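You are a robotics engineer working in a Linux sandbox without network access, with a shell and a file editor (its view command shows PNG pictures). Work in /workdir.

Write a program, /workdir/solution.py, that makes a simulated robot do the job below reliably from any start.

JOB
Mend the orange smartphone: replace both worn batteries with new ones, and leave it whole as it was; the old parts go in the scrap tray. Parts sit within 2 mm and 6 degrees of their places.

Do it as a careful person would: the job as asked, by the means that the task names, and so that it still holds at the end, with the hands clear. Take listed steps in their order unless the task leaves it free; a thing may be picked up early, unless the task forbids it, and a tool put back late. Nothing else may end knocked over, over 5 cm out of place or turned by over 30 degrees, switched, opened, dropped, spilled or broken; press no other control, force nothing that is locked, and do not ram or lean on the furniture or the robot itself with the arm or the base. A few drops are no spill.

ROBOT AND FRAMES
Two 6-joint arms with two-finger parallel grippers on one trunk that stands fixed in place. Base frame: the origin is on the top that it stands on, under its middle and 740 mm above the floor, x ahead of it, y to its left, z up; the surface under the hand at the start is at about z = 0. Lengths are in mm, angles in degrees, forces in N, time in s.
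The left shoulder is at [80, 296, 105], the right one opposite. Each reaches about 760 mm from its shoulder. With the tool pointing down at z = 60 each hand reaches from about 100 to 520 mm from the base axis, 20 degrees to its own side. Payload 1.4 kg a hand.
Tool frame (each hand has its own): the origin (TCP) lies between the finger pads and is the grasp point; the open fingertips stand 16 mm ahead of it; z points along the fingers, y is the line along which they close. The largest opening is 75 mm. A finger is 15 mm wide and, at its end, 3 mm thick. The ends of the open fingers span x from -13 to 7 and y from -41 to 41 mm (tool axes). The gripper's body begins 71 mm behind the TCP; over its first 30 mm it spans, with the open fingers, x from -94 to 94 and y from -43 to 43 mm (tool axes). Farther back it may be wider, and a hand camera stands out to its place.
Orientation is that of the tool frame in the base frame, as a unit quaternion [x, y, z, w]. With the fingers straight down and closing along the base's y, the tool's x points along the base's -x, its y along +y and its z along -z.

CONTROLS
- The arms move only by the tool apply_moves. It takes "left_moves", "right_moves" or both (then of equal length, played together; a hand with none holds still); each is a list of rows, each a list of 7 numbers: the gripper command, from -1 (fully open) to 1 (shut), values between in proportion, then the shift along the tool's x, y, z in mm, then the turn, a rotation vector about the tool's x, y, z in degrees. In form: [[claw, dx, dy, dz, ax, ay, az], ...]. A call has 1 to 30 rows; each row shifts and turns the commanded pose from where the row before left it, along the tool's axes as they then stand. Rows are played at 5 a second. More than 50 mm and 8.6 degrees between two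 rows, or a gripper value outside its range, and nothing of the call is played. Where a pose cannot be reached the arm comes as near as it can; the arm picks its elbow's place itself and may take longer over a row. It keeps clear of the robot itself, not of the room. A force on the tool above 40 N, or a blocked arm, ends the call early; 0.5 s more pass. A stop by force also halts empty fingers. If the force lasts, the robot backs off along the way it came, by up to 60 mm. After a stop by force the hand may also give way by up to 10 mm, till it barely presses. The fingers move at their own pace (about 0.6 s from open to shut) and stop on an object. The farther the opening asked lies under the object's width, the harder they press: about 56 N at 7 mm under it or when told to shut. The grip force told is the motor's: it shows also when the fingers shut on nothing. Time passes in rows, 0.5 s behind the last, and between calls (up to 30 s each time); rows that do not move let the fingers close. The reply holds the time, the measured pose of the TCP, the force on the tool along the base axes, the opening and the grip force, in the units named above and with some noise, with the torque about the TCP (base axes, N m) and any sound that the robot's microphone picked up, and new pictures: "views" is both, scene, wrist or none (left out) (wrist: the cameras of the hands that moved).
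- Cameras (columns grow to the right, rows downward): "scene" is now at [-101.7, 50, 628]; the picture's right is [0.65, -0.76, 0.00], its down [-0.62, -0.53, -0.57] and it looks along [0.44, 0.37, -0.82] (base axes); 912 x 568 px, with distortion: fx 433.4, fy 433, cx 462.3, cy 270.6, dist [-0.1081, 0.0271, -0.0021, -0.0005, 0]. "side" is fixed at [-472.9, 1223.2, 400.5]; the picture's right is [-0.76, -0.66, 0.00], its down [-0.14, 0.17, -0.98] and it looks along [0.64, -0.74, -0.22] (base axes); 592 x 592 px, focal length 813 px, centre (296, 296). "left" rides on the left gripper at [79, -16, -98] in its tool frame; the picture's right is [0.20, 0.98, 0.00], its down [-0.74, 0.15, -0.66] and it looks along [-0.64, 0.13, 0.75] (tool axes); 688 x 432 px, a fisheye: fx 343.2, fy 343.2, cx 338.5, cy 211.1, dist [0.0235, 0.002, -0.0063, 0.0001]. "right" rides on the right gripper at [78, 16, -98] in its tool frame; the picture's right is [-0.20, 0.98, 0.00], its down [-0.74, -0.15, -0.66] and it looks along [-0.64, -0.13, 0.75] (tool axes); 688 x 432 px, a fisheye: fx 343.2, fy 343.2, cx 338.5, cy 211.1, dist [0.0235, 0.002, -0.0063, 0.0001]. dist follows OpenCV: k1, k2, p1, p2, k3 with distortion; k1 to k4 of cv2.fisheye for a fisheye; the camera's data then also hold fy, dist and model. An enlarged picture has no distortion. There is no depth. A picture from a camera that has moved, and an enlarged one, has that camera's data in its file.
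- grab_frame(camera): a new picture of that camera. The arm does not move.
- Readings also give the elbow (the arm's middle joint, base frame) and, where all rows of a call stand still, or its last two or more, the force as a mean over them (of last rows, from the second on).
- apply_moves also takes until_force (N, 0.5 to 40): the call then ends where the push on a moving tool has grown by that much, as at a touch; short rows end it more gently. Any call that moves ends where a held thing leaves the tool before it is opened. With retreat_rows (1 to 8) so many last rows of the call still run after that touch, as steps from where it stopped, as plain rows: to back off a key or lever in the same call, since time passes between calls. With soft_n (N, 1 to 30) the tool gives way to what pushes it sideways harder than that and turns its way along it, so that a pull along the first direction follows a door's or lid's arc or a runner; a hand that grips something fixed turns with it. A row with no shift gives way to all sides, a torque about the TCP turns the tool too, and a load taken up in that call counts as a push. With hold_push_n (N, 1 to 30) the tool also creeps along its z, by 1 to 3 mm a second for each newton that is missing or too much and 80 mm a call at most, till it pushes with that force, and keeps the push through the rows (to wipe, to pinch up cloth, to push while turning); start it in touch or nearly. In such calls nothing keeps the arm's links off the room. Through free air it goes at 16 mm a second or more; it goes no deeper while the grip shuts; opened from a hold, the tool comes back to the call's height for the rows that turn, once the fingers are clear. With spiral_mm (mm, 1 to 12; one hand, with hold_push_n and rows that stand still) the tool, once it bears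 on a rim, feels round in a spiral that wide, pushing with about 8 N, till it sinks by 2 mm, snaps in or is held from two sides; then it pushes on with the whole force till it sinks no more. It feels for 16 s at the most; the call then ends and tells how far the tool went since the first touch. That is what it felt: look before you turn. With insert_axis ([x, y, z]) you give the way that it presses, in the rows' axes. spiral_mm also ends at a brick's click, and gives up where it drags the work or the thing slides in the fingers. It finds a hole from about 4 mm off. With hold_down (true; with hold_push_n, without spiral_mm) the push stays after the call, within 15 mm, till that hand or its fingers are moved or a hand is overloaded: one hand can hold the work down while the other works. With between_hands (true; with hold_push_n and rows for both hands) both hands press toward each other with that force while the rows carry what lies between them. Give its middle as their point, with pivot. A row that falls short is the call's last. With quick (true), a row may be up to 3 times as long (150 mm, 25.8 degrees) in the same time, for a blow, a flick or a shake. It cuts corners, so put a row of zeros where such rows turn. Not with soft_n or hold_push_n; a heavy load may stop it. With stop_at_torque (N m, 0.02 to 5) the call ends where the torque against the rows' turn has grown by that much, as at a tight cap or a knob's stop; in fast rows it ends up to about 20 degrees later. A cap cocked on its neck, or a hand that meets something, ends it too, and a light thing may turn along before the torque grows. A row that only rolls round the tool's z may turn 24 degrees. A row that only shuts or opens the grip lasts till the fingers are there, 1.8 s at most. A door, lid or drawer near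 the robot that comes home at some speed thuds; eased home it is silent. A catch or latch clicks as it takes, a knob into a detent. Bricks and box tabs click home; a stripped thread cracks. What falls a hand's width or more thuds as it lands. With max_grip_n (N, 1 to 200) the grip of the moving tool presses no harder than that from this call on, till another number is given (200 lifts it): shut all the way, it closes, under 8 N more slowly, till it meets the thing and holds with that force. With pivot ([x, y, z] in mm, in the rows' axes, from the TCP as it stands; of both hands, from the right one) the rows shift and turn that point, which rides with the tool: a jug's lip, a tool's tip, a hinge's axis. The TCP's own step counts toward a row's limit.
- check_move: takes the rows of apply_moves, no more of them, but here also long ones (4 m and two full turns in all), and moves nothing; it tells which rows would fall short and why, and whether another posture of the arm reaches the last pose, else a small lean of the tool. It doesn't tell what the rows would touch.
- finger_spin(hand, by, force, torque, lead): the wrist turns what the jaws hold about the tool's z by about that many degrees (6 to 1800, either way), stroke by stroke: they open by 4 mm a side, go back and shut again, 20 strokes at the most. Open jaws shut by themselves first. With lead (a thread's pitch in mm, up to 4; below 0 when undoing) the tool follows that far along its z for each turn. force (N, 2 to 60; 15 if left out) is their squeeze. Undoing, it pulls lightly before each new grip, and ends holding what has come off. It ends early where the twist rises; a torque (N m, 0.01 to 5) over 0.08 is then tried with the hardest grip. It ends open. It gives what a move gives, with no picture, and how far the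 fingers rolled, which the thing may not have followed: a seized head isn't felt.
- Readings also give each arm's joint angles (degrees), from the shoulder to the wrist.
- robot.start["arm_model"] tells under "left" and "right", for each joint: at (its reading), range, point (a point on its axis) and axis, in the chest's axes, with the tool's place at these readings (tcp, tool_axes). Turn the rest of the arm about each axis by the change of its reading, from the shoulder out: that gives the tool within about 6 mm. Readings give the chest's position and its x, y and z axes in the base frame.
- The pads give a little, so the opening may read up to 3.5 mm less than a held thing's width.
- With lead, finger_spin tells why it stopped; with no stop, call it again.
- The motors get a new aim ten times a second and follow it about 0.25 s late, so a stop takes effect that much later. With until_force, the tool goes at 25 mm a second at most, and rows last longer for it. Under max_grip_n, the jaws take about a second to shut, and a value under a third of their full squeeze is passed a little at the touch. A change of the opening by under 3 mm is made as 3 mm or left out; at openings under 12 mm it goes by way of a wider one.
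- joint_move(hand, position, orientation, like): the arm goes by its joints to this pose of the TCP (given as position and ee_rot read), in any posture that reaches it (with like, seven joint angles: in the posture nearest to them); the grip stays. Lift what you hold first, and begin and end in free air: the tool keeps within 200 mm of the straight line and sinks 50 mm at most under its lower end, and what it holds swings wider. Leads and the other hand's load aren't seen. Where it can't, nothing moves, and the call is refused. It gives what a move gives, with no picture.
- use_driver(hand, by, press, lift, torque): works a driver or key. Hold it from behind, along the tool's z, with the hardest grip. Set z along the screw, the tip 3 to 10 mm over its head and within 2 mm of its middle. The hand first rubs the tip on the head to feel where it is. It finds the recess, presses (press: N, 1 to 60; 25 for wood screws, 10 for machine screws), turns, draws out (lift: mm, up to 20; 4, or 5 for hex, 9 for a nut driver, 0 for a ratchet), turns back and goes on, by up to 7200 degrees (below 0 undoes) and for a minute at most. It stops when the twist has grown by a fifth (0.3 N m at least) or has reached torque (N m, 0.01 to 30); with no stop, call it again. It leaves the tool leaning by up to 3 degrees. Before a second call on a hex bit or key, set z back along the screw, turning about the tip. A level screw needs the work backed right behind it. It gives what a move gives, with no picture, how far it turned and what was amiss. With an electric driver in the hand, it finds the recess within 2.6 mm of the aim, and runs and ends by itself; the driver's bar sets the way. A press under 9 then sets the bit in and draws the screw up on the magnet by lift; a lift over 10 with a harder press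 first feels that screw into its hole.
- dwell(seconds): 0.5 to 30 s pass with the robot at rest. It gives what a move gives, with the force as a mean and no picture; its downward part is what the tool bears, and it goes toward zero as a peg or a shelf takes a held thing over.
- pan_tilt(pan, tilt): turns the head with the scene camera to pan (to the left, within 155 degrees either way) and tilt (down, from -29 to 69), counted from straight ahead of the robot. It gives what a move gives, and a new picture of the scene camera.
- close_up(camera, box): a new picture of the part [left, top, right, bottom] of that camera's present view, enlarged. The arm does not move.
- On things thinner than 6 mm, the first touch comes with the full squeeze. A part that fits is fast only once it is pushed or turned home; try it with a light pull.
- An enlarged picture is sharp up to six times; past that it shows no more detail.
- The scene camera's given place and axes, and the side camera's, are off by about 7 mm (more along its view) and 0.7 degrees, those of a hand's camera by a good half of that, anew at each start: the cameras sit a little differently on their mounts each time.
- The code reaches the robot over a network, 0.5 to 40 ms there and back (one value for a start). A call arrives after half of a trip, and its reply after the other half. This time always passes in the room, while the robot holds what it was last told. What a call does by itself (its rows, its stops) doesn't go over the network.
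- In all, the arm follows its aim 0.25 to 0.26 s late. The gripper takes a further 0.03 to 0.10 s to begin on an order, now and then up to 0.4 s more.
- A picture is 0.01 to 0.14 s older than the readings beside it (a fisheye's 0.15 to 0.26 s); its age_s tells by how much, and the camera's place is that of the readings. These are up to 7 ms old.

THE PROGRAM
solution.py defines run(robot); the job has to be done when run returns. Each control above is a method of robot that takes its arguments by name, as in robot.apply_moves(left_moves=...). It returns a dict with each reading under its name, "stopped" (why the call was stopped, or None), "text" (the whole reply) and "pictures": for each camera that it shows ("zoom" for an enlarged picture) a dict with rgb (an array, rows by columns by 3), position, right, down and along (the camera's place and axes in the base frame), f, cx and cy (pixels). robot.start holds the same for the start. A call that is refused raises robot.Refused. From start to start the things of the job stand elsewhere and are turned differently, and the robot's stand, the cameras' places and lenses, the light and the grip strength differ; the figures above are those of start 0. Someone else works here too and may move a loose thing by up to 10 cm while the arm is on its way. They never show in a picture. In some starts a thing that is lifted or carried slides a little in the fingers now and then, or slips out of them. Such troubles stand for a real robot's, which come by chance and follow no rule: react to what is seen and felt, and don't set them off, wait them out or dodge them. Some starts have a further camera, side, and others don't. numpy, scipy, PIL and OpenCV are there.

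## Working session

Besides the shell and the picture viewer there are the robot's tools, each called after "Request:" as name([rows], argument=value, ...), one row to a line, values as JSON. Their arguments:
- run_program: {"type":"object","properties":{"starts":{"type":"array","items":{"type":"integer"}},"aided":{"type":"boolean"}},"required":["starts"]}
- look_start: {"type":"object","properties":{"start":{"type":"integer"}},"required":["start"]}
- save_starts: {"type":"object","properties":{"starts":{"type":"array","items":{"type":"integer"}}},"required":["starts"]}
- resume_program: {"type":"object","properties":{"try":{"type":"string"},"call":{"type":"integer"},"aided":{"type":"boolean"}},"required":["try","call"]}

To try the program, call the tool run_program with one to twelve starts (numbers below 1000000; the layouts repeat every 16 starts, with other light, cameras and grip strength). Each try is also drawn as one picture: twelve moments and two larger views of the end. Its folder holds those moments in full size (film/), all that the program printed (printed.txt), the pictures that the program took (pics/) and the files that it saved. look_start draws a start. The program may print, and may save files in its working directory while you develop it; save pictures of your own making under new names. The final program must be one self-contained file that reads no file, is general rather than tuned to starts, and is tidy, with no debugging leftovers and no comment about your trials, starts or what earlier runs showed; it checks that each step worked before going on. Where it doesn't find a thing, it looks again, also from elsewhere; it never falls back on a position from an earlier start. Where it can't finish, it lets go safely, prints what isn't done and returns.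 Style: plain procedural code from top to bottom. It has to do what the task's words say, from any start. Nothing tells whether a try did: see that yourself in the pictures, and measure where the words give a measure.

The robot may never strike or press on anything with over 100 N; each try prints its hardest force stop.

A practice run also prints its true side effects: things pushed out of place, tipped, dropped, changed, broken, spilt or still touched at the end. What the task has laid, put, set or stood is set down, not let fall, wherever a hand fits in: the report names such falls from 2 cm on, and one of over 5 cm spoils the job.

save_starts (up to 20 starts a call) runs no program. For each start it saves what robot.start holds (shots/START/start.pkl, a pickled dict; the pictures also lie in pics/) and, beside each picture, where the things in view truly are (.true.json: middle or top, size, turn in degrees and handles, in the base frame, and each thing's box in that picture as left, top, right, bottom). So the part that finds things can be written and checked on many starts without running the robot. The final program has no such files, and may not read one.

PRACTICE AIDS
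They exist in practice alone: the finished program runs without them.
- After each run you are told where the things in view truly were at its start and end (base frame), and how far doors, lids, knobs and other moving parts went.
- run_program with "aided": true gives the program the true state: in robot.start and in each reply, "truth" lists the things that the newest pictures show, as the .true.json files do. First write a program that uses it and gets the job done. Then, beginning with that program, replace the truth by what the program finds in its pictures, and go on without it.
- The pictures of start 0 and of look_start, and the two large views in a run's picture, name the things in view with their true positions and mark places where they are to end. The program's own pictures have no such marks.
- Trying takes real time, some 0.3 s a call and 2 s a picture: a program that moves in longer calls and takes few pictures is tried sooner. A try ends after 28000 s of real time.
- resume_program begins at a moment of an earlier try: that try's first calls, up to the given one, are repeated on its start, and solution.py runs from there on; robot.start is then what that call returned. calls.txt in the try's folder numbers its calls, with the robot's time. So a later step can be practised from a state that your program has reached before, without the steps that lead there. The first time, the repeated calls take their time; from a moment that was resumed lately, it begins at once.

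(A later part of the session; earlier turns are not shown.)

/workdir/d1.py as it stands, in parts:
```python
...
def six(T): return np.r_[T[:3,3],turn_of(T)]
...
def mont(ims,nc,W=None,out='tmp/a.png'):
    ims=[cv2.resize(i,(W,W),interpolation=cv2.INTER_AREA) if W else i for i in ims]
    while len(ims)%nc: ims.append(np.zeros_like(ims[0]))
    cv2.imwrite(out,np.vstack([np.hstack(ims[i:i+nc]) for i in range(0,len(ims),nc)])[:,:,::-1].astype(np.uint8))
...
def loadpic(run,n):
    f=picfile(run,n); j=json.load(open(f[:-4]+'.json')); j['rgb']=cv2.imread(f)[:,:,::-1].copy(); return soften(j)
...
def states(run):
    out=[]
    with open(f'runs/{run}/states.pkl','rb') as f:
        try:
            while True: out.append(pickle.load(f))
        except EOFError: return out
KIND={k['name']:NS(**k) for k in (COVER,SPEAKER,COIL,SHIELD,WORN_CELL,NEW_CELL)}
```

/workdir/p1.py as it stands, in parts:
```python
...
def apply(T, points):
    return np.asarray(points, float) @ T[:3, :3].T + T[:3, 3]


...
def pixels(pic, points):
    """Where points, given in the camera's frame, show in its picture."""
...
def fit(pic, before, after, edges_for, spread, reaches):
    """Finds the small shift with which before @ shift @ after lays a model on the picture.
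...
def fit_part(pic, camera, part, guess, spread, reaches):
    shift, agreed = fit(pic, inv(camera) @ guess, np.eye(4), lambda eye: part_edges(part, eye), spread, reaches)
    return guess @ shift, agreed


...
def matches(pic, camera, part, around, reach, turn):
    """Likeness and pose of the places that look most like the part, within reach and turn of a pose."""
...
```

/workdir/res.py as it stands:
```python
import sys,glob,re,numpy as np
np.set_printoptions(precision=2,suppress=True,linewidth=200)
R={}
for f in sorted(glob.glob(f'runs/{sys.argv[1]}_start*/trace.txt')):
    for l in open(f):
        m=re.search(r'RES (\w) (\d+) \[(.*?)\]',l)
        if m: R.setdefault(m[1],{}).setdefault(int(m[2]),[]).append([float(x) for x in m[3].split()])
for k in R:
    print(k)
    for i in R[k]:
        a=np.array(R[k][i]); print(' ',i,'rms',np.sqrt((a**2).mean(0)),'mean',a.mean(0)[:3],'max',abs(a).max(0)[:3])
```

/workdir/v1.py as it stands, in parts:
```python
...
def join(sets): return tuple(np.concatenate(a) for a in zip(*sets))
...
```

Request:
run_program(starts=[3,0,8,5,6,7])

```text
start 3: the program ran to its end; ended at 129 s after 159 calls; force stops 0; side effects: none; picture: runs/014_start3/film.png
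truly, at the start (base frame, mm): blue battery middle [281.0, 550.0, 14.0], turned -93.0 degrees; blue battery middle [201.0, 554.0, 14.0], turned -93.0 degrees; phone cover middle [319.0, 348.0, 29.0], turned -90.0 degrees; scrap tray top [349.0, 163.0, 4.0], turned -90.0 degrees; power bank cover middle [404.0, -188.0, 10.0], turned -90.0 degrees; orange phone leaflet middle [559.0, 286.0, 133.0], turned -87.0 degrees; black work mat middle [354.0, -188.0, 2.0], turned -90.0 degrees; scrap tray middle [349.0, 163.0, 11.0], turned -90.0 degrees; power bank case middle [312.0, -188.0, 10.0], turned -90.0 degrees; power bank leaflet middle [583.0, -188.0, 133.0], turned -90.0 degrees; charge display middle [389.0, -8.0, 14.0], turned -90.0 degrees; small parts mat middle [349.0, -8.0, 5.0], turned -90.0 degrees; charger board middle [315.0, -8.0, 14.0], turned -90.0 degrees; green parts mat middle [241.0, 552.0, 5.0], turned -93.0 degrees
truly, at the end (base frame, mm): blue battery middle [281.0, 550.0, 14.0], turned -93.0 degrees; blue battery middle [201.0, 554.0, 14.0], turned -93.0 degrees; phone cover middle [319.0, 348.0, 29.0], turned -90.0 degrees; scrap tray top [349.0, 163.0, 4.0], turned -90.0 degrees; power bank cover middle [404.0, -188.0, 10.0], turned -90.0 degrees; black work mat middle [354.0, -188.0, 2.0], turned -90.0 degrees; power bank case middle [312.0, -188.0, 10.0], turned -90.0 degrees; scrap tray middle [349.0, 163.0, 11.0], turned -90.0 degrees; power bank leaflet middle [583.0, -188.0, 133.0], turned -90.0 degrees; green parts mat middle [241.0, 552.0, 5.0], turned -93.0 degrees; orange phone leaflet middle [559.0, 286.0, 133.0], turned -87.0 degrees; charge display middle [389.0, -8.0, 14.0], turned -90.0 degrees; small parts mat middle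 [349.0, -8.0, 5.0], turned -90.0 degrees; charger board middle [315.0, -8.0, 14.0], turned -90.0 degrees

start 0: the program ran to its end; ended at 127 s after 153 calls; force stops 0; side effects: none; picture: runs/014_start0/film.png
truly, at the start (base frame, mm): blue battery middle [269.0, 522.0, 14.0], turned -75.0 degrees; blue battery middle [191.0, 501.0, 14.0], turned -75.0 degrees; phone cover middle [269.0, 348.0, 29.0], turned -90.0 degrees; scrap tray top [299.0, 163.0, 4.0], turned -90.0 degrees; power bank cover middle [354.0, -188.0, 10.0], turned -90.0 degrees; scrap tray middle [299.0, 163.0, 11.0], turned -90.0 degrees; power bank leaflet middle [533.0, -188.0, 133.0], turned -90.0 degrees; black work mat middle [304.0, -188.0, 2.0], turned -90.0 degrees; power bank case middle [262.0, -188.0, 10.0], turned -90.0 degrees; orange phone leaflet middle [488.0, 445.0, 133.0], turned -91.0 degrees; charge display middle [339.0, -8.0, 14.0], turned -90.0 degrees; small parts mat middle [299.0, -8.0, 5.0], turned -90.0 degrees; charger board middle [265.0, -8.0, 14.0], turned -90.0 degrees; green parts mat middle [230.0, 511.0, 5.0], turned -75.0 degrees
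truly, at the end (base frame, mm): blue battery middle [269.0, 522.0, 14.0], turned -75.0 degrees; blue battery middle [191.0, 501.0, 14.0], turned -75.0 degrees; phone cover middle [269.0, 348.0, 29.0], turned -90.0 degrees; scrap tray top [299.0, 163.0, 4.0], turned -90.0 degrees; power bank cover middle [354.0, -188.0, 10.0], turned -90.0 degrees; power bank leaflet middle [533.0, -188.0, 133.0], turned -90.0 degrees; black work mat middle [304.0, -188.0, 2.0], turned -90.0 degrees; scrap tray middle [299.0, 163.0, 11.0], turned -90.0 degrees; green parts mat middle [230.0, 511.0, 5.0], turned -75.0 degrees; power bank case middle [262.0, -188.0, 10.0], turned -90.0 degrees; orange phone leaflet middle [488.0, 445.0, 133.0], turned -91.0 degrees; charge display middle [339.0, -8.0, 14.0], turned -90.0 degrees; small parts mat middle [299.0, -8.0, 5.0], turned -90.0 degrees; charger board middle [265.0, -8.0, 14.0], turned -90.0 degrees

start 8: the program ran to its end; ended at 130 s after 160 calls; force stops 0; side effects: none; picture: runs/014_start8/film.png
truly, at the start (base frame, mm): blue battery middle [412.0, 562.0, 14.0], turned -117.0 degrees; blue battery middle [340.0, 599.0, 14.0], turned -117.0 degrees; phone cover middle [369.0, 348.0, 29.0], turned -90.0 degrees; scrap tray top [399.0, 163.0, 4.0], turned -90.0 degrees; black work mat middle [404.0, -188.0, 2.0], turned -90.0 degrees; scrap tray middle [399.0, 163.0, 11.0], turned -90.0 degrees; power bank cover middle [454.0, -188.0, 10.0], turned -90.0 degrees; power bank case middle [362.0, -188.0, 10.0], turned -90.0 degrees; orange phone leaflet middle [634.0, 327.0, 133.0], turned -86.0 degrees; power bank leaflet middle [633.0, -188.0, 133.0], turned -90.0 degrees; green parts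 mat middle [376.0, 581.0, 5.0], turned -117.0 degrees; charger board middle [365.0, -8.0, 14.0], turned -90.0 degrees; charge display middle [439.0, -8.0, 14.0], turned -90.0 degrees; small parts mat middle [399.0, -8.0, 5.0], turned -90.0 degrees
truly, at the end (base frame, mm): blue battery middle [412.0, 562.0, 14.0], turned -117.0 degrees; blue battery middle [340.0, 599.0, 14.0], turned -117.0 degrees; phone cover middle [369.0, 348.0, 29.0], turned -90.0 degrees; scrap tray top [399.0, 163.0, 4.0], turned -90.0 degrees; black work mat middle [404.0, -188.0, 2.0], turned -90.0 degrees; power bank cover middle [454.0, -188.0, 10.0], turned -90.0 degrees; power bank case middle [362.0, -188.0, 10.0], turned -90.0 degrees; scrap tray middle [399.0, 163.0, 11.0], turned -90.0 degrees; orange phone leaflet middle [634.0, 327.0, 133.0], turned -86.0 degrees; power bank leaflet middle [633.0, -188.0, 133.0], turned -90.0 degrees; green parts mat middle [376.0, 581.0, 5.0], turned -117.0 degrees; charger board middle [365.0, -8.0, 14.0], turned -90.0 degrees; charge display middle [439.0, -8.0, 14.0], turned -90.0 degrees; small parts mat middle [399.0, -8.0, 5.0], turned -90.0 degrees

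start 5: the program ran to its end; ended at 133 s after 158 calls; force stops 0; side effects: none; picture: runs/014_start5/film.png
truly, at the start (base frame, mm): blue battery middle [305.0, 540.0, 14.0], turned -114.0 degrees; blue battery middle [232.0, 573.0, 14.0], turned -114.0 degrees; phone cover middle [319.0, 348.0, 29.0], turned -90.0 degrees; scrap tray top [349.0, 163.0, 4.0], turned -90.0 degrees; orange phone leaflet middle [553.0, 287.0, 133.0], turned -91.0 degrees; power bank cover middle [404.0, -188.0, 10.0], turned -90.0 degrees; black work mat middle [354.0, -188.0, 2.0], turned -90.0 degrees; scrap tray middle [349.0, 163.0, 11.0], turned -90.0 degrees; power bank case middle [312.0, -188.0, 10.0], turned -90.0 degrees; power bank leaflet middle [583.0, -188.0, 133.0], turned -90.0 degrees; charge display middle [389.0, -8.0, 14.0], turned -90.0 degrees; green parts mat middle [268.0, 556.0, 5.0], turned -114.0 degrees; small parts mat middle [349.0, -8.0, 5.0], turned -90.0 degrees; charger board middle [315.0, -8.0, 14.0], turned -90.0 degrees
truly, at the end (base frame, mm): blue battery middle [305.0, 540.0, 14.0], turned -114.0 degrees; blue battery middle [232.0, 573.0, 14.0], turned -114.0 degrees; phone cover middle [319.0, 348.0, 29.0], turned -90.0 degrees; scrap tray top [349.0, 163.0, 4.0], turned -90.0 degrees; power bank cover middle [404.0, -188.0, 10.0], turned -90.0 degrees; black work mat middle [354.0, -188.0, 2.0], turned -90.0 degrees; power bank case middle [312.0, -188.0, 10.0], turned -90.0 degrees; scrap tray middle [349.0, 163.0, 11.0], turned -90.0 degrees; power bank leaflet middle [583.0, -188.0, 133.0], turned -90.0 degrees; orange phone leaflet middle [553.0, 287.0, 133.0], turned -91.0 degrees; green parts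 mat middle [268.0, 556.0, 5.0], turned -114.0 degrees; charge display middle [389.0, -8.0, 14.0], turned -90.0 degrees; small parts mat middle [349.0, -8.0, 5.0], turned -90.0 degrees; charger board middle [315.0, -8.0, 14.0], turned -90.0 degrees

start 6: the program ran to its end; ended at 126 s after 156 calls; force stops 0; side effects: none; picture: runs/014_start6/film.png
truly, at the start (base frame, mm): blue battery middle [373.0, 546.0, 14.0], turned -101.0 degrees; blue battery middle [294.0, 561.0, 14.0], turned -101.0 degrees; phone cover middle [319.0, 398.0, 29.0], turned -90.0 degrees; scrap tray top [349.0, 213.0, 4.0], turned -90.0 degrees; power bank cover middle [404.0, -138.0, 10.0], turned -90.0 degrees; green parts mat middle [334.0, 553.0, 5.0], turned -101.0 degrees; black work mat middle [354.0, -138.0, 2.0], turned -90.0 degrees; power bank case middle [312.0, -138.0, 10.0], turned -90.0 degrees; power bank leaflet middle [583.0, -138.0, 133.0], turned -90.0 degrees; charge display middle [389.0, 42.0, 14.0], turned -90.0 degrees; small parts mat middle [349.0, 42.0, 5.0], turned -90.0 degrees; charger board middle [315.0, 42.0, 14.0], turned -90.0 degrees
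truly, at the end (base frame, mm): blue battery middle [373.0, 546.0, 14.0], turned -101.0 degrees; blue battery middle [294.0, 561.0, 14.0], turned -101.0 degrees; phone cover middle [319.0, 398.0, 29.0], turned -90.0 degrees; scrap tray top [349.0, 213.0, 4.0], turned -90.0 degrees; scrap tray middle [349.0, 213.0, 11.0], turned -90.0 degrees; green parts mat middle [334.0, 553.0, 5.0], turned -101.0 degrees; power bank cover middle [404.0, -138.0, 10.0], turned -90.0 degrees; black work mat middle [354.0, -138.0, 2.0], turned -90.0 degrees; power bank case middle [312.0, -138.0, 10.0], turned -90.0 degrees; power bank leaflet middle [583.0, -138.0, 133.0], turned -90.0 degrees; orange phone leaflet middle [595.0, 409.0, 133.0], turned -93.0 degrees; charger board middle [315.0, 42.0, 14.0], turned -90.0 degrees; small parts mat middle [349.0, 42.0, 5.0], turned -90.0 degrees; charge display middle [389.0, 42.0, 14.0], turned -90.0 degrees

start 7: the program ran to its end; ended at 126 s after 154 calls; force stops 0; side effects: none; picture: runs/014_start7/film.png
truly, at the start (base frame, mm): blue battery middle [303.0, 563.0, 14.0], turned -115.0 degrees; blue battery middle [230.0, 596.0, 14.0], turned -115.0 degrees; phone cover middle [269.0, 348.0, 29.0], turned -90.0 degrees; scrap tray top [299.0, 163.0, 4.0], turned -90.0 degrees; power bank cover middle [354.0, -188.0, 10.0], turned -90.0 degrees; power bank leaflet middle [533.0, -188.0, 133.0], turned -90.0 degrees; orange phone leaflet middle [530.0, 418.0, 133.0], turned -85.0 degrees; black work mat middle [304.0, -188.0, 2.0], turned -90.0 degrees; scrap tray middle [299.0, 163.0, 11.0], turned -90.0 degrees; power bank case middle [262.0, -188.0, 10.0], turned -90.0 degrees; charge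 display middle [339.0, -8.0, 14.0], turned -90.0 degrees; small parts mat middle [299.0, -8.0, 5.0], turned -90.0 degrees; green parts mat middle [266.0, 579.0, 5.0], turned -115.0 degrees; charger board middle [265.0, -8.0, 14.0], turned -90.0 degrees
truly, at the end (base frame, mm): blue battery middle [303.0, 563.0, 14.0], turned -115.0 degrees; blue battery middle [230.0, 596.0, 14.0], turned -115.0 degrees; phone cover middle [269.0, 348.0, 29.0], turned -90.0 degrees; scrap tray top [299.0, 163.0, 4.0], turned -90.0 degrees; power bank cover middle [354.0, -188.0, 10.0], turned -90.0 degrees; power bank leaflet middle [533.0, -188.0, 133.0], turned -90.0 degrees; black work mat middle [304.0, -188.0, 2.0], turned -90.0 degrees; scrap tray middle [299.0, 163.0, 11.0], turned -90.0 degrees; power bank case middle [262.0, -188.0, 10.0], turned -90.0 degrees; green parts mat middle [266.0, 579.0, 5.0], turned -115.0 degrees; orange phone leaflet middle [530.0, 418.0, 133.0], turned -85.0 degrees; charge display middle [339.0, -8.0, 14.0], turned -90.0 degrees; small parts mat middle [299.0, -8.0, 5.0], turned -90.0 degrees; charger board middle [265.0, -8.0, 14.0], turned -90.0 degrees
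```

```bash
cd /workdir && python3 res.py 014; grep -h mount runs/014*/trace.txt
```

```text
A
  0 rms [4.84 3.18 2.32 0.19 0.42 0.36] mean [ 4.71 -1.19  2.14] max [6.83 5.26 3.9 ]
  1 rms [1.61 2.1  1.94 0.14 0.26 0.18] mean [ 1.45 -1.07 -1.61] max [2.66 3.27 3.37]
  2 rms [0.84 0.93 1.55 0.16 0.22 0.23] mean [-0.15 -0.18 -1.43] max [1.42 1.59 2.23]
  3 rms [1.11 0.77 1.24 0.15 0.2  0.22] mean [-0.65  0.29 -0.7 ] max [2.91 1.71 2.23]
  4 rms [1.   1.04 0.85 0.12 0.19 0.19] mean [-0.75  0.62  0.22] max [1.67 1.87 1.48]
  5 rms [1.02 0.91 0.76 0.15 0.2  0.17] mean [-0.3   0.67  0.54] max [2.   1.52 1.36]
  9 rms [1.04 0.87 2.4  0.14 0.24 0.12] mean [ 0.7  -0.21  2.13] max [1.98 2.12 3.89]
D
  0 rms [5.84 5.16 2.27 0.21 0.38 0.18] mean [ 5.64 -0.06  2.09] max [8.11 7.83 3.7 ]
  1 rms [0.75 1.19 0.89 0.15 0.19 0.2 ] mean [-0.17  0.23 -0.4 ] max [1.17 2.34 2.01]
  2 rms [0.65 0.51 0.78 0.17 0.16 0.2 ] mean [ 0.22  0.29 -0.1 ] max [1.19 0.99 1.43]
  3 rms [0.63 0.48 0.53 0.14 0.1  0.16] mean [0.31 0.28 0.12] max [0.96 1.32 0.97]
  4 rms [0.58 0.59 0.38 0.11 0.16 0.15] mean [-0.17  0.17 -0.01] max [1.05 1.38 0.65]
  5 rms [0.42 0.48 0.94 0.1  0.16 0.21] mean [0.11 0.02 0.62] max [0.91 1.13 2.26]
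  9 rms [0.64 0.37 0.9  0.06 0.12 0.11] mean [-0.3  -0.1  -0.53] max [1.16 0.66 2.3 ]
E
  0 rms [6.14 3.84 2.79 0.17 0.39 0.19] mean [5.96 0.39 2.7 ] max [8.62 6.68 3.66]
  1 rms [1.   1.81 1.3  0.14 0.27 0.19] mean [-0.19 -0.74 -1.11] max [2.71 3.74 2.16]
  2 rms [1.1  0.39 1.02 0.1  0.24 0.14] mean [0.39 0.1  0.33] max [2.83 0.69 1.89]
  3 rms [0.66 0.55 0.72 0.11 0.17 0.18] mean [0.1  0.21 0.21] max [1.15 1.06 1.59]
  4 rms [0.93 0.42 0.94 0.13 0.23 0.13] mean [0.15 0.27 0.26] max [2.16 0.77 2.37]
  5 rms [0.61 0.48 0.8  0.08 0.18 0.13] mean [-0.32 -0.18 -0.17] max [1.13 0.89 1.59]
  9 rms [0.9  0.42 0.88 0.05 0.12 0.07] mean [-0.5  -0.18  0.37] max [1.63 0.82 1.77]
F
  0 rms [5.66 4.38 3.35 0.18 0.39 0.26] mean [ 5.56 -0.59  3.18] max [7.64 7.89 5.7 ]
  1 rms [0.8  0.67 0.97 0.15 0.24 0.21] mean [-0.16 -0.02 -0.27] max [1.8  1.18 2.06]
  2 rms [0.66 0.72 0.52 0.14 0.13 0.11] mean [0.11 0.32 0.08] max [1.52 1.28 1.06]
  3 rms [0.91 0.67 1.03 0.09 0.15 0.1 ] mean [ 0.39 -0.05  0.35] max [1.73 1.34 2.54]
  4 rms [0.53 0.71 0.59 0.1  0.15 0.1 ] mean [-0.06 -0.02 -0.14] max [0.97 1.62 1.28]
  5 rms [0.74 0.62 0.69 0.12 0.14 0.14] mean [-0.07 -0.06 -0.05] max [1.58 0.93 1.47]
  9 rms [0.81 0.38 0.9  0.03 0.07 0.03] mean [-0.52 -0.06 -0.66] max [1.79 0.78 1.44]
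[9.1] mount [ 0.56 -4.39  8.76  0.02  0.39 -0.34] 1.0
[9.1] mount [ 0.56 -4.39  8.76  0.02  0.39 -0.34] 1.0
[11.0] mount [ 0.62  2.82  0.38  0.05  0.09 -0.09] 1.0
[11.0] mount [ 0.62  2.82  0.38  0.05  0.09 -0.09] 1.0
[11.1] mount [-3.67 -4.08  4.84 -0.01  0.11  0.03] 1.0
[11.1] mount [-3.67 -4.08  4.84 -0.01  0.11  0.03] 1.0
[11.0] mount [-2.22  1.92  4.98  0.05 -0.04  0.1 ] 1.0
[11.0] mount [-2.22  1.92  4.98  0.05 -0.04  0.1 ] 1.0
[11.0] mount [ 4.7  -7.62  7.67 -0.03 -0.02 -0.05] 1.0
[11.0] mount [ 4.7  -7.62  7.67 -0.03 -0.02 -0.05] 1.0
[11.1] mount [-4.3   2.95  0.34  0.01 -0.14  0.21] 0.8541666666666666
[11.1] mount [-4.3   2.95  0.34  0.01 -0.14  0.21] 0.8541666666666666
[12.3] mount [-4.33  2.93  0.39 -0.01 -0.18  0.26] 1.0
[12.3] mount [-4.33  2.93  0.39 -0.01 -0.18  0.26] 1.0
```

```bash
cd /workdir && cat > t14.py <<'E'
from d1 import *
import sys
for run in ('012_start0','012_start3'):
  for name in ('coil','new battery'):
    ims=[]
    for st in states(run):
        if st['name']!=name: continue
        part=KIND[name]; pic=loadpic(run,st['n']); P=inv(st['phone'])
        if abs((P@st['around'])[0,3])>20: continue
        res=[]
        m=matches(pic,st['camera'],part,st['around'],st['reach'],st['turn'])
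        pri=st['around']
        for tag,w,re in [('pri',pri,(4,3))]+[('t6',m[0][1],(6,3)),('t14',m[0][1],(14,7,3))]:
            T,a=fit_part(pic,st['camera'],part,w,(4,4,6,1.5,1.5,3),re)
            res.append(f"{tag} {a:.2f} {six((inv(st['hand']) if st['held'] else P)@T)[1:4]}")
        print(run[-1],name,st['n'],st['held'],' | '.join(res))
E
python3 t14.py | cut -c1-200
```

```text
0 coil 19 False pri 0.67 [-11.15  30.8    0.06] | t6 0.67 [-11.15  30.8    0.06] | t14 0.67 [-11.16  30.8    0.06]
0 coil 20 False pri 0.67 [-11.17  30.72   0.07] | t6 0.67 [-11.18  30.74   0.05] | t14 0.66 [-11.18  30.75   0.04]
0 coil 21 False pri 0.69 [-12.45  32.74  -1.7 ] | t6 0.69 [-12.46  32.77  -1.72] | t14 0.69 [-12.48  32.79  -1.74]
0 coil 22 False pri 0.70 [-12.35  32.57  -1.6 ] | t6 0.70 [-12.32  32.53  -1.54] | t14 0.70 [-12.32  32.53  -1.54]
0 coil 23 False pri 0.67 [-12.33  32.61  -1.61] | t6 0.67 [-12.31  32.57  -1.54] | t14 0.67 [-12.31  32.57  -1.54]
0 coil 24 False pri 0.68 [-12.28  32.5   -1.51] | t6 0.68 [-12.25  32.45  -1.44] | t14 0.69 [-12.26  32.46  -1.45]
0 coil 25 False pri 0.69 [-12.32  32.53  -1.56] | t6 0.69 [-12.3   32.5   -1.51] | t14 0.69 [-12.3   32.49  -1.51]
0 coil 26 False pri 0.68 [-12.34  32.56  -1.62] | t6 0.68 [-12.31  32.51  -1.56] | t14 0.68 [-12.31  32.51  -1.56]
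0 coil 27 True pri 0.63 [1.14 3.44 1.95] | t6 0.64 [1.22 3.33 2.08] | t14 0.64 [1.22 3.32 2.09]
0 coil 28 True pri 0.68 [1.25 3.31 1.76] | t6 0.68 [1.23 3.33 1.76] | t14 0.68 [1.23 3.33 1.76]
0 new battery 77 True pri 0.75 [-3.91  1.09  0.11] | t6 0.75 [-3.95  1.16  0.05] | t14 0.75 [-3.89  1.05  0.17]
0 new battery 78 True pri 0.77 [-4.47  2.04 -0.65] | t6 0.78 [-4.48  2.05 -0.72] | t14 0.78 [-4.48  2.06 -0.69]
0 new battery 79 True pri 0.81 [-4.43  2.08 -0.93] | t6 0.78 [-4.41  2.05 -0.91] | t14 0.78 [-4.41  2.06 -0.92]
0 new battery 80 True pri 0.78 [-4.43  2.02 -0.75] | t6 0.78 [-4.41  2.   -0.7 ] | t14 0.79 [-4.4   1.96 -0.67]
0 new battery 81 True pri 0.78 [-4.41  1.99 -0.71] | t6 0.78 [-4.41  1.99 -0.7 ] | t14 0.78 [-4.41  1.99 -0.7 ]
0 new battery 82 True pri 0.81 [-4.42  1.98 -0.68] | t6 0.80 [-4.42  1.99 -0.68] | t14 0.80 [-4.42  1.99 -0.69]
0 new battery 83 True pri 0.69 [-4.76  2.31 -0.35] | t6 0.68 [-4.74  2.28 -0.35] | t14 0.68 [-4.72  2.26 -0.33]
0 new battery 84 True pri 0.70 [-4.38  2.27 -0.93] | t6 0.66 [-4.41  2.32 -1.  ] | t14 0.67 [-4.41  2.32 -0.97]
0 new battery 85 False pri 0.78 [-26.5   28.81  -0.77] | t6 0.78 [-26.5   28.79  -0.69] | t14 0.78 [-26.5   28.8   -0.72]
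0 new battery 86 False pri 0.09 [169.33  16.02  -0.  ] | t6 0.78 [184.22  17.39   0.19] | t14 0.78 [184.23  17.38   0.22]
0 new battery 87 False pri 0.00 [184.23  17.38   0.22] | t6 0.87 [181.34  16.14   0.25] | t14 0.87 [181.34  16.13   0.25]
0 new battery 88 False pri 0.87 [180.35  17.23   0.41] | t6 0.87 [180.35  17.23   0.38] | t14 0.87 [180.36  17.23   0.41]
0 new battery 89 False pri 0.80 [180.08  17.75   0.43] | t6 0.80 [180.07  17.77   0.38] | t14 0.80 [180.07  17.77   0.39]
0 new battery 90 False pri 0.80 [180.53  17.62   0.4 ] | t6 0.80 [180.53  17.62   0.36] | t14 0.80 [180.53  17.63   0.36]
0 new battery 91 False pri 0.80 [180.5   17.48   0.36] | t6 0.80 [180.5   17.47   0.34] | t14 0.80 [180.51  17.46   0.35]
0 new battery 92 False pri 0.80 [180.62  16.67   0.39] | t6 0.80 [180.62  16.68   0.36] | t14 0.80 [180.62  16.67   0.37]
0 new battery 93 False pri 0.75 [181.14  17.6    0.38] | t6 0.75 [181.16  17.58   0.26] | t14 0.77 [181.14  17.61   0.37]
0 new battery 94 False pri 0.78 [181.15  17.61   0.42] | t6 0.78 [181.14  17.62   0.37] | t14 0.78 [181.15  17.61   0.39]
0 new battery 95 True pri 0.66 [ 0.48  3.69 -0.68] | t6 0.67 [ 0.5   3.66 -0.81] | t14 0.68 [ 0.49  3.65 -0.82]
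0 new battery 96 True pri 0.84 [ 0.56  3.69 -0.41] | t6 0.84 [ 0.56  3.7  -0.38] | t14 0.84 [ 0.56  3.69 -0.38]
0 new battery 97 True pri 0.78 [ 0.77  3.38 -0.12] | t6 0.78 [ 0.73  3.44 -0.23] | t14 0.78 [ 0.74  3.42 -0.29]
0 new battery 98 True pri 0.84 [ 0.47  3.72 -0.03] | t6 0.84 [ 0.46  3.74 -0.06] | t14 0.84 [ 0.46  3.74 -0.06]
0 new battery 99 True pri 0.70 [0.49 4.36 2.51] | t6 0.70 [0.48 4.37 2.49] | t14 0.70 [0.49 4.37 2.48]
0 new battery 100 True pri 0.75 [1.   3.13 0.9 ] | t6 0.75 [0.86 3.31 0.75] | t14 0.75 [0.9  3.26 0.87]
0 new battery 101 True pri 0.84 [0.8  3.32 0.34] | t6 0.82 [0.85 3.23 0.51] | t14 0.83 [0.82 3.29 0.44]
0 new battery 102 True pri 0.83 [0.63 3.55 0.07] | t6 0.84 [0.64 3.54 0.08] | t14 0.84 [0.63 3.55 0.07]
0 new battery 103 True pri 0.85 [ 0.59  3.62 -0.05] | t6 0.84 [ 0.59  3.63 -0.04] | t14 0.84 [ 0.59  3.62 -0.04]
0 new battery 104 True pri 0.62 [ 0.26  3.84 -0.03] | t6 0.62 [ 0.4   3.32 -1.96] | t14 0.64 [ 0.24  3.89 -0.09]
0 new battery 105 True pri 0.64 [ 0.16  3.98 -0.  ] | t6 0.65 [0.11 4.06 0.06] | t14 0.65 [0.11 4.07 0.09]
0 new battery 106 False pri 0.64 [ 6.34 28.92  0.19] | t6 0.64 [ 6.34 28.92  0.21] | t14 0.64 [ 6.35 28.91  0.22]
3 coil 26 False pri 0.66 [-10.92  30.35   0.41] | t6 0.66 [-10.92  30.36   0.41] | t14 0.66 [-10.92  30.36   0.41]
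3 coil 27 False pri 0.70 [-10.97  30.42   0.35] | t6 0.69 [-11.02  30.51   0.27] | t14 0.70 [-11.    30.47   0.31]
3 coil 28 False pri 0.66 [-10.85  30.23   0.46] | t6 0.66 [-10.9   30.31   0.39] | t14 0.62 [-12.72  33.16  -1.8 ]
3 coil 29 False pri 0.61 [-12.86  33.34  -1.94] | t6 0.65 [-11.02  30.52   0.21] | t14 0.64 [-11.02  30.52   0.21]
3 coil 30 False pri 0.64 [-10.95  30.4    0.29] | t6 0.63 [-12.64  32.97  -1.64] | t14 0.63 [-12.67  33.03  -1.68]
3 coil 31 False pri 0.65 [-11.04  30.53   0.12] | t6 0.65 [-10.88  30.28   0.34] | t14 0.65 [-10.88  30.27   0.34]
3 coil 32 False pri 0.65 [-10.95  30.41   0.3 ] | t6 0.62 [-12.69  32.93  -1.6 ] | t14 0.61 [-12.67  32.9   -1.58]
3 coil 33 False pri 0.63 [-12.67  32.89  -1.6 ] | t6 0.62 [-12.62  32.82  -1.52] | t14 0.63 [-12.61  32.81  -1.51]
3 coil 34 True pri 0.63 [2.5  1.84 1.23] | t6 0.65 [2.63 1.66 1.4 ] | t14 0.64 [2.66 1.62 1.44]
3 coil 35 True pri 0.59 [2.75 1.54 1.34] | t6 0.59 [2.72 1.58 1.3 ] | t14 0.59 [2.72 1.58 1.3 ]
3 new battery 78 True pri 0.87 [-2.8   5.07  0.27] | t6 0.87 [-2.8   5.06  0.27] | t14 0.87 [-2.79  5.05  0.27]
3 new battery 79 True pri 0.88 [-2.86  5.11 -0.02] | t6 0.88 [-2.87  5.11 -0.03] | t14 0.88 [-2.87  5.11 -0.02]
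3 new battery 80 True pri 0.88 [-2.8   5.02  0.03] | t6 0.88 [-2.8   5.02  0.02] | t14 0.88 [-2.8   5.03  0.01]
3 new battery 81 True pri 0.92 [-2.82  5.06  0.  ] | t6 0.92 [-2.82  5.06 -0.01] | t14 0.92 [-2.82  5.07 -0.  ]
3 new battery 82 True pri 0.88 [-2.68  4.89  0.  ] | t6 0.88 [-2.68  4.89  0.  ] | t14 0.88 [-2.67  4.88  0.01]
3 new battery 83 True pri 0.91 [-2.71  4.94  0.  ] | t6 0.90 [-2.71  4.93  0.02] | t14 0.90 [-2.72  4.95  0.  ]
3 new battery 84 False pri 0.81 [-26.68  29.    -0.7 ] | t6 0.83 [-26.54  28.82  -0.7 ] | t14 0.82 [-26.53  28.81  -0.68]
3 new battery 95 True pri 0.84 [-0.27  3.5   0.4 ] | t6 0.85 [-0.26  3.5   0.39] | t14 0.85 [-0.26  3.49  0.4 ]
3 new battery 96 True pri 0.85 [-0.57  3.91 -0.08] | t6 0.84 [-0.61  3.97 -0.17] | t14 0.85 [-0.6   3.96 -0.18]
3 new battery 97 True pri 0.84 [-0.47  4.    0.78] | t6 0.85 [-0.47  4.01  0.78] | t14 0.84 [-0.47  4.    0.79]
3 new battery 98 True pri 0.76 [-0.38  3.76  0.14] | t6 0.72 [-0.85  4.84  3.28] | t14 0.72 [-0.85  4.84  3.29]
3 new battery 99 True pri 0.85 [-0.24  3.5   0.21] | t6 0.85 [-0.28  3.57  0.12] | t14 0.85 [-0.27  3.54  0.13]
3 new battery 100 True pri 0.85 [-0.3   3.61 -0.  ] | t6 0.84 [-0.23  3.5   0.18] | t14 0.84 [-0.2   3.46  0.21]
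3 new battery 101 True pri 0.85 [-0.39  3.7  -0.02] | t6 0.85 [-0.42  3.74 -0.07] | t14 0.85 [-0.4   3.71 -0.05]
3 new battery 102 True pri 0.83 [-0.45  3.78 -0.08] | t6 0.83 [-0.46  3.8  -0.12] | t14 0.83 [-0.47  3.81 -0.12]
3 new battery 103 True pri 0.85 [-0.41  3.75 -0.1 ] | t6 0.85 [-0.47  3.84 -0.2 ] | t14 0.85 [-0.42  3.76 -0.13]
3 new battery 104 True pri 0.83 [-0.35  3.66 -0.06] | t6 0.83 [-0.36  3.68 -0.1 ] | t14 0.83 [-0.36  3.68 -0.1 ]
3 new battery 105 True pri 0.75 [-0.47  3.83  0.15] | t6 0.71 [-0.95  4.97  3.1 ] | t14 0.71 [-0.94  4.95  3.07]
3 new battery 106 True pri 0.85 [-0.22  3.49  0.23] | t6 0.85 [-0.34  3.69 -0.11] | t14 0.85 [-0.33  3.67 -0.11]
3 new battery 107 True pri 0.85 [-0.4   3.74 -0.11] | t6 0.85 [-0.41  3.75 -0.13] | t14 0.85 [-0.41  3.76 -0.13]
3 new battery 108 True pri 0.86 [-0.41  3.76 -0.16] | t6 0.86 [-0.41  3.76 -0.17] | t14 0.86 [-0.41  3.76 -0.17]
3 new battery 109 True pri 0.86 [-0.36  3.7  -0.14] | t6 0.86 [-0.35  3.69 -0.13] | t14 0.86 [-0.35  3.69 -0.14]
3 new battery 110 True pri 0.86 [-0.42  3.76 -0.13] | t6 0.87 [-0.45  3.81 -0.2 ] | t14 0.87 [-0.45  3.82 -0.2 ]
3 new battery 111 True pri 0.88 [-0.5   3.89 -0.21] | t6 0.88 [-0.53  3.94 -0.26] | t14 0.88 [-0.52  3.93 -0.26]
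3 new battery 112 True pri 0.86 [-0.32  3.67 -0.15] | t6 0.86 [-0.32  3.66 -0.14] | t14 0.86 [-0.32  3.66 -0.15]
3 new battery 113 True pri 0.86 [-0.32  3.64 -0.08] | t6 0.85 [-0.34  3.66 -0.1 ] | t14 0.85 [-0.31  3.62 -0.06]
3 new battery 114 True pri 0.88 [-0.38  3.71 -0.02] | t6 0.88 [-0.44  3.81 -0.15] | t14 0.88 [-0.4   3.74 -0.08]
3 new battery 115 True pri 0.85 [-0.37  3.73 -0.16] | t6 0.85 [-0.37  3.72 -0.15] | t14 0.85 [-0.37  3.72 -0.16]
3 new battery 116 True pri 0.85 [-0.34  3.67 -0.1 ] | t6 0.85 [-0.35  3.67 -0.1 ] | t14 0.85 [-0.35  3.67 -0.11]
3 new battery 117 True pri 0.85 [-0.38  3.71 -0.11] | t6 0.85 [-0.37  3.69 -0.11] | t14 0.85 [-0.38  3.7  -0.1 ]
3 new battery 118 True pri 0.85 [-0.42  3.78 -0.15] | t6 0.85 [-0.43  3.79 -0.16] | t14 0.85 [-0.43  3.79 -0.17]
3 new battery 119 True pri 0.86 [-0.39  3.73 -0.1 ] | t6 0.86 [-0.39  3.73 -0.09] | t14 0.86 [-0.39  3.73 -0.09]
3 new battery 120 True pri 0.85 [-0.39  3.74 -0.13] | t6 0.85 [-0.39  3.74 -0.13] | t14 0.85 [-0.39  3.75 -0.14]
3 new battery 121 True pri 0.75 [-0.42  3.8   0.12] | t6 0.74 [-0.44  3.84  0.19] | t14 0.75 [-0.4   3.78  0.05]
3 new battery 122 True pri 0.75 [-0.38  3.77  0.19] | t6 0.75 [-0.43  3.86  0.22] | t14 0.75 [-0.43  3.86  0.22]
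3 new battery 123 False pri 0.70 [ 6.32 29.09  0.31] | t6 0.71 [ 6.2  29.2   0.44] | t14 0.69 [ 6.22 29.18  0.4 ]
```

```bash
cd /workdir && cat > t15.py <<'E'
from d1 import *
ims=[]
def big(run,n,name,reaches=(14,7,3),h=130):
    st=[s for s in states(run) if s['n']==n][0]; part=KIND[name]; pic=loadpic(run,n)
    m=matches(pic,st['camera'],part,st['around'],st['reach'],st['turn'])
    T,a=fit_part(pic,st['camera'],part,m[0][1],(4,4,6,1.5,1.5,3),reaches)
    c=np.round(pixels(pic,apply(inv(st['camera'])@T,[0,0,0]))).astype(int)
    im=cv2.resize(pic['rgb'][c[1]-h:c[1]+h,c[0]-h:c[0]+h],None,fx=2.3,fy=2.3,interpolation=cv2.INTER_CUBIC)
    f,g,mm,_=fit.dbg
    for u,r in zip(f[g],mm): cv2.circle(im,tuple(np.round((u-c+h+.5)*2.3-.5).astype(int)),2,(0,255,0) if abs(r)<1.2 else (255,0,255),-1)
    ims.append(im)
big('012_start0',20,'coil');big('012_start0',23,'coil');big('012_start3',28,'coil')
big('012_start3',98,'new battery');big('012_start3',123,'new battery');big('012_start0',104,'new battery')
mont(ims,3)
E
python3 t15.py
```

```text
(no output)
```

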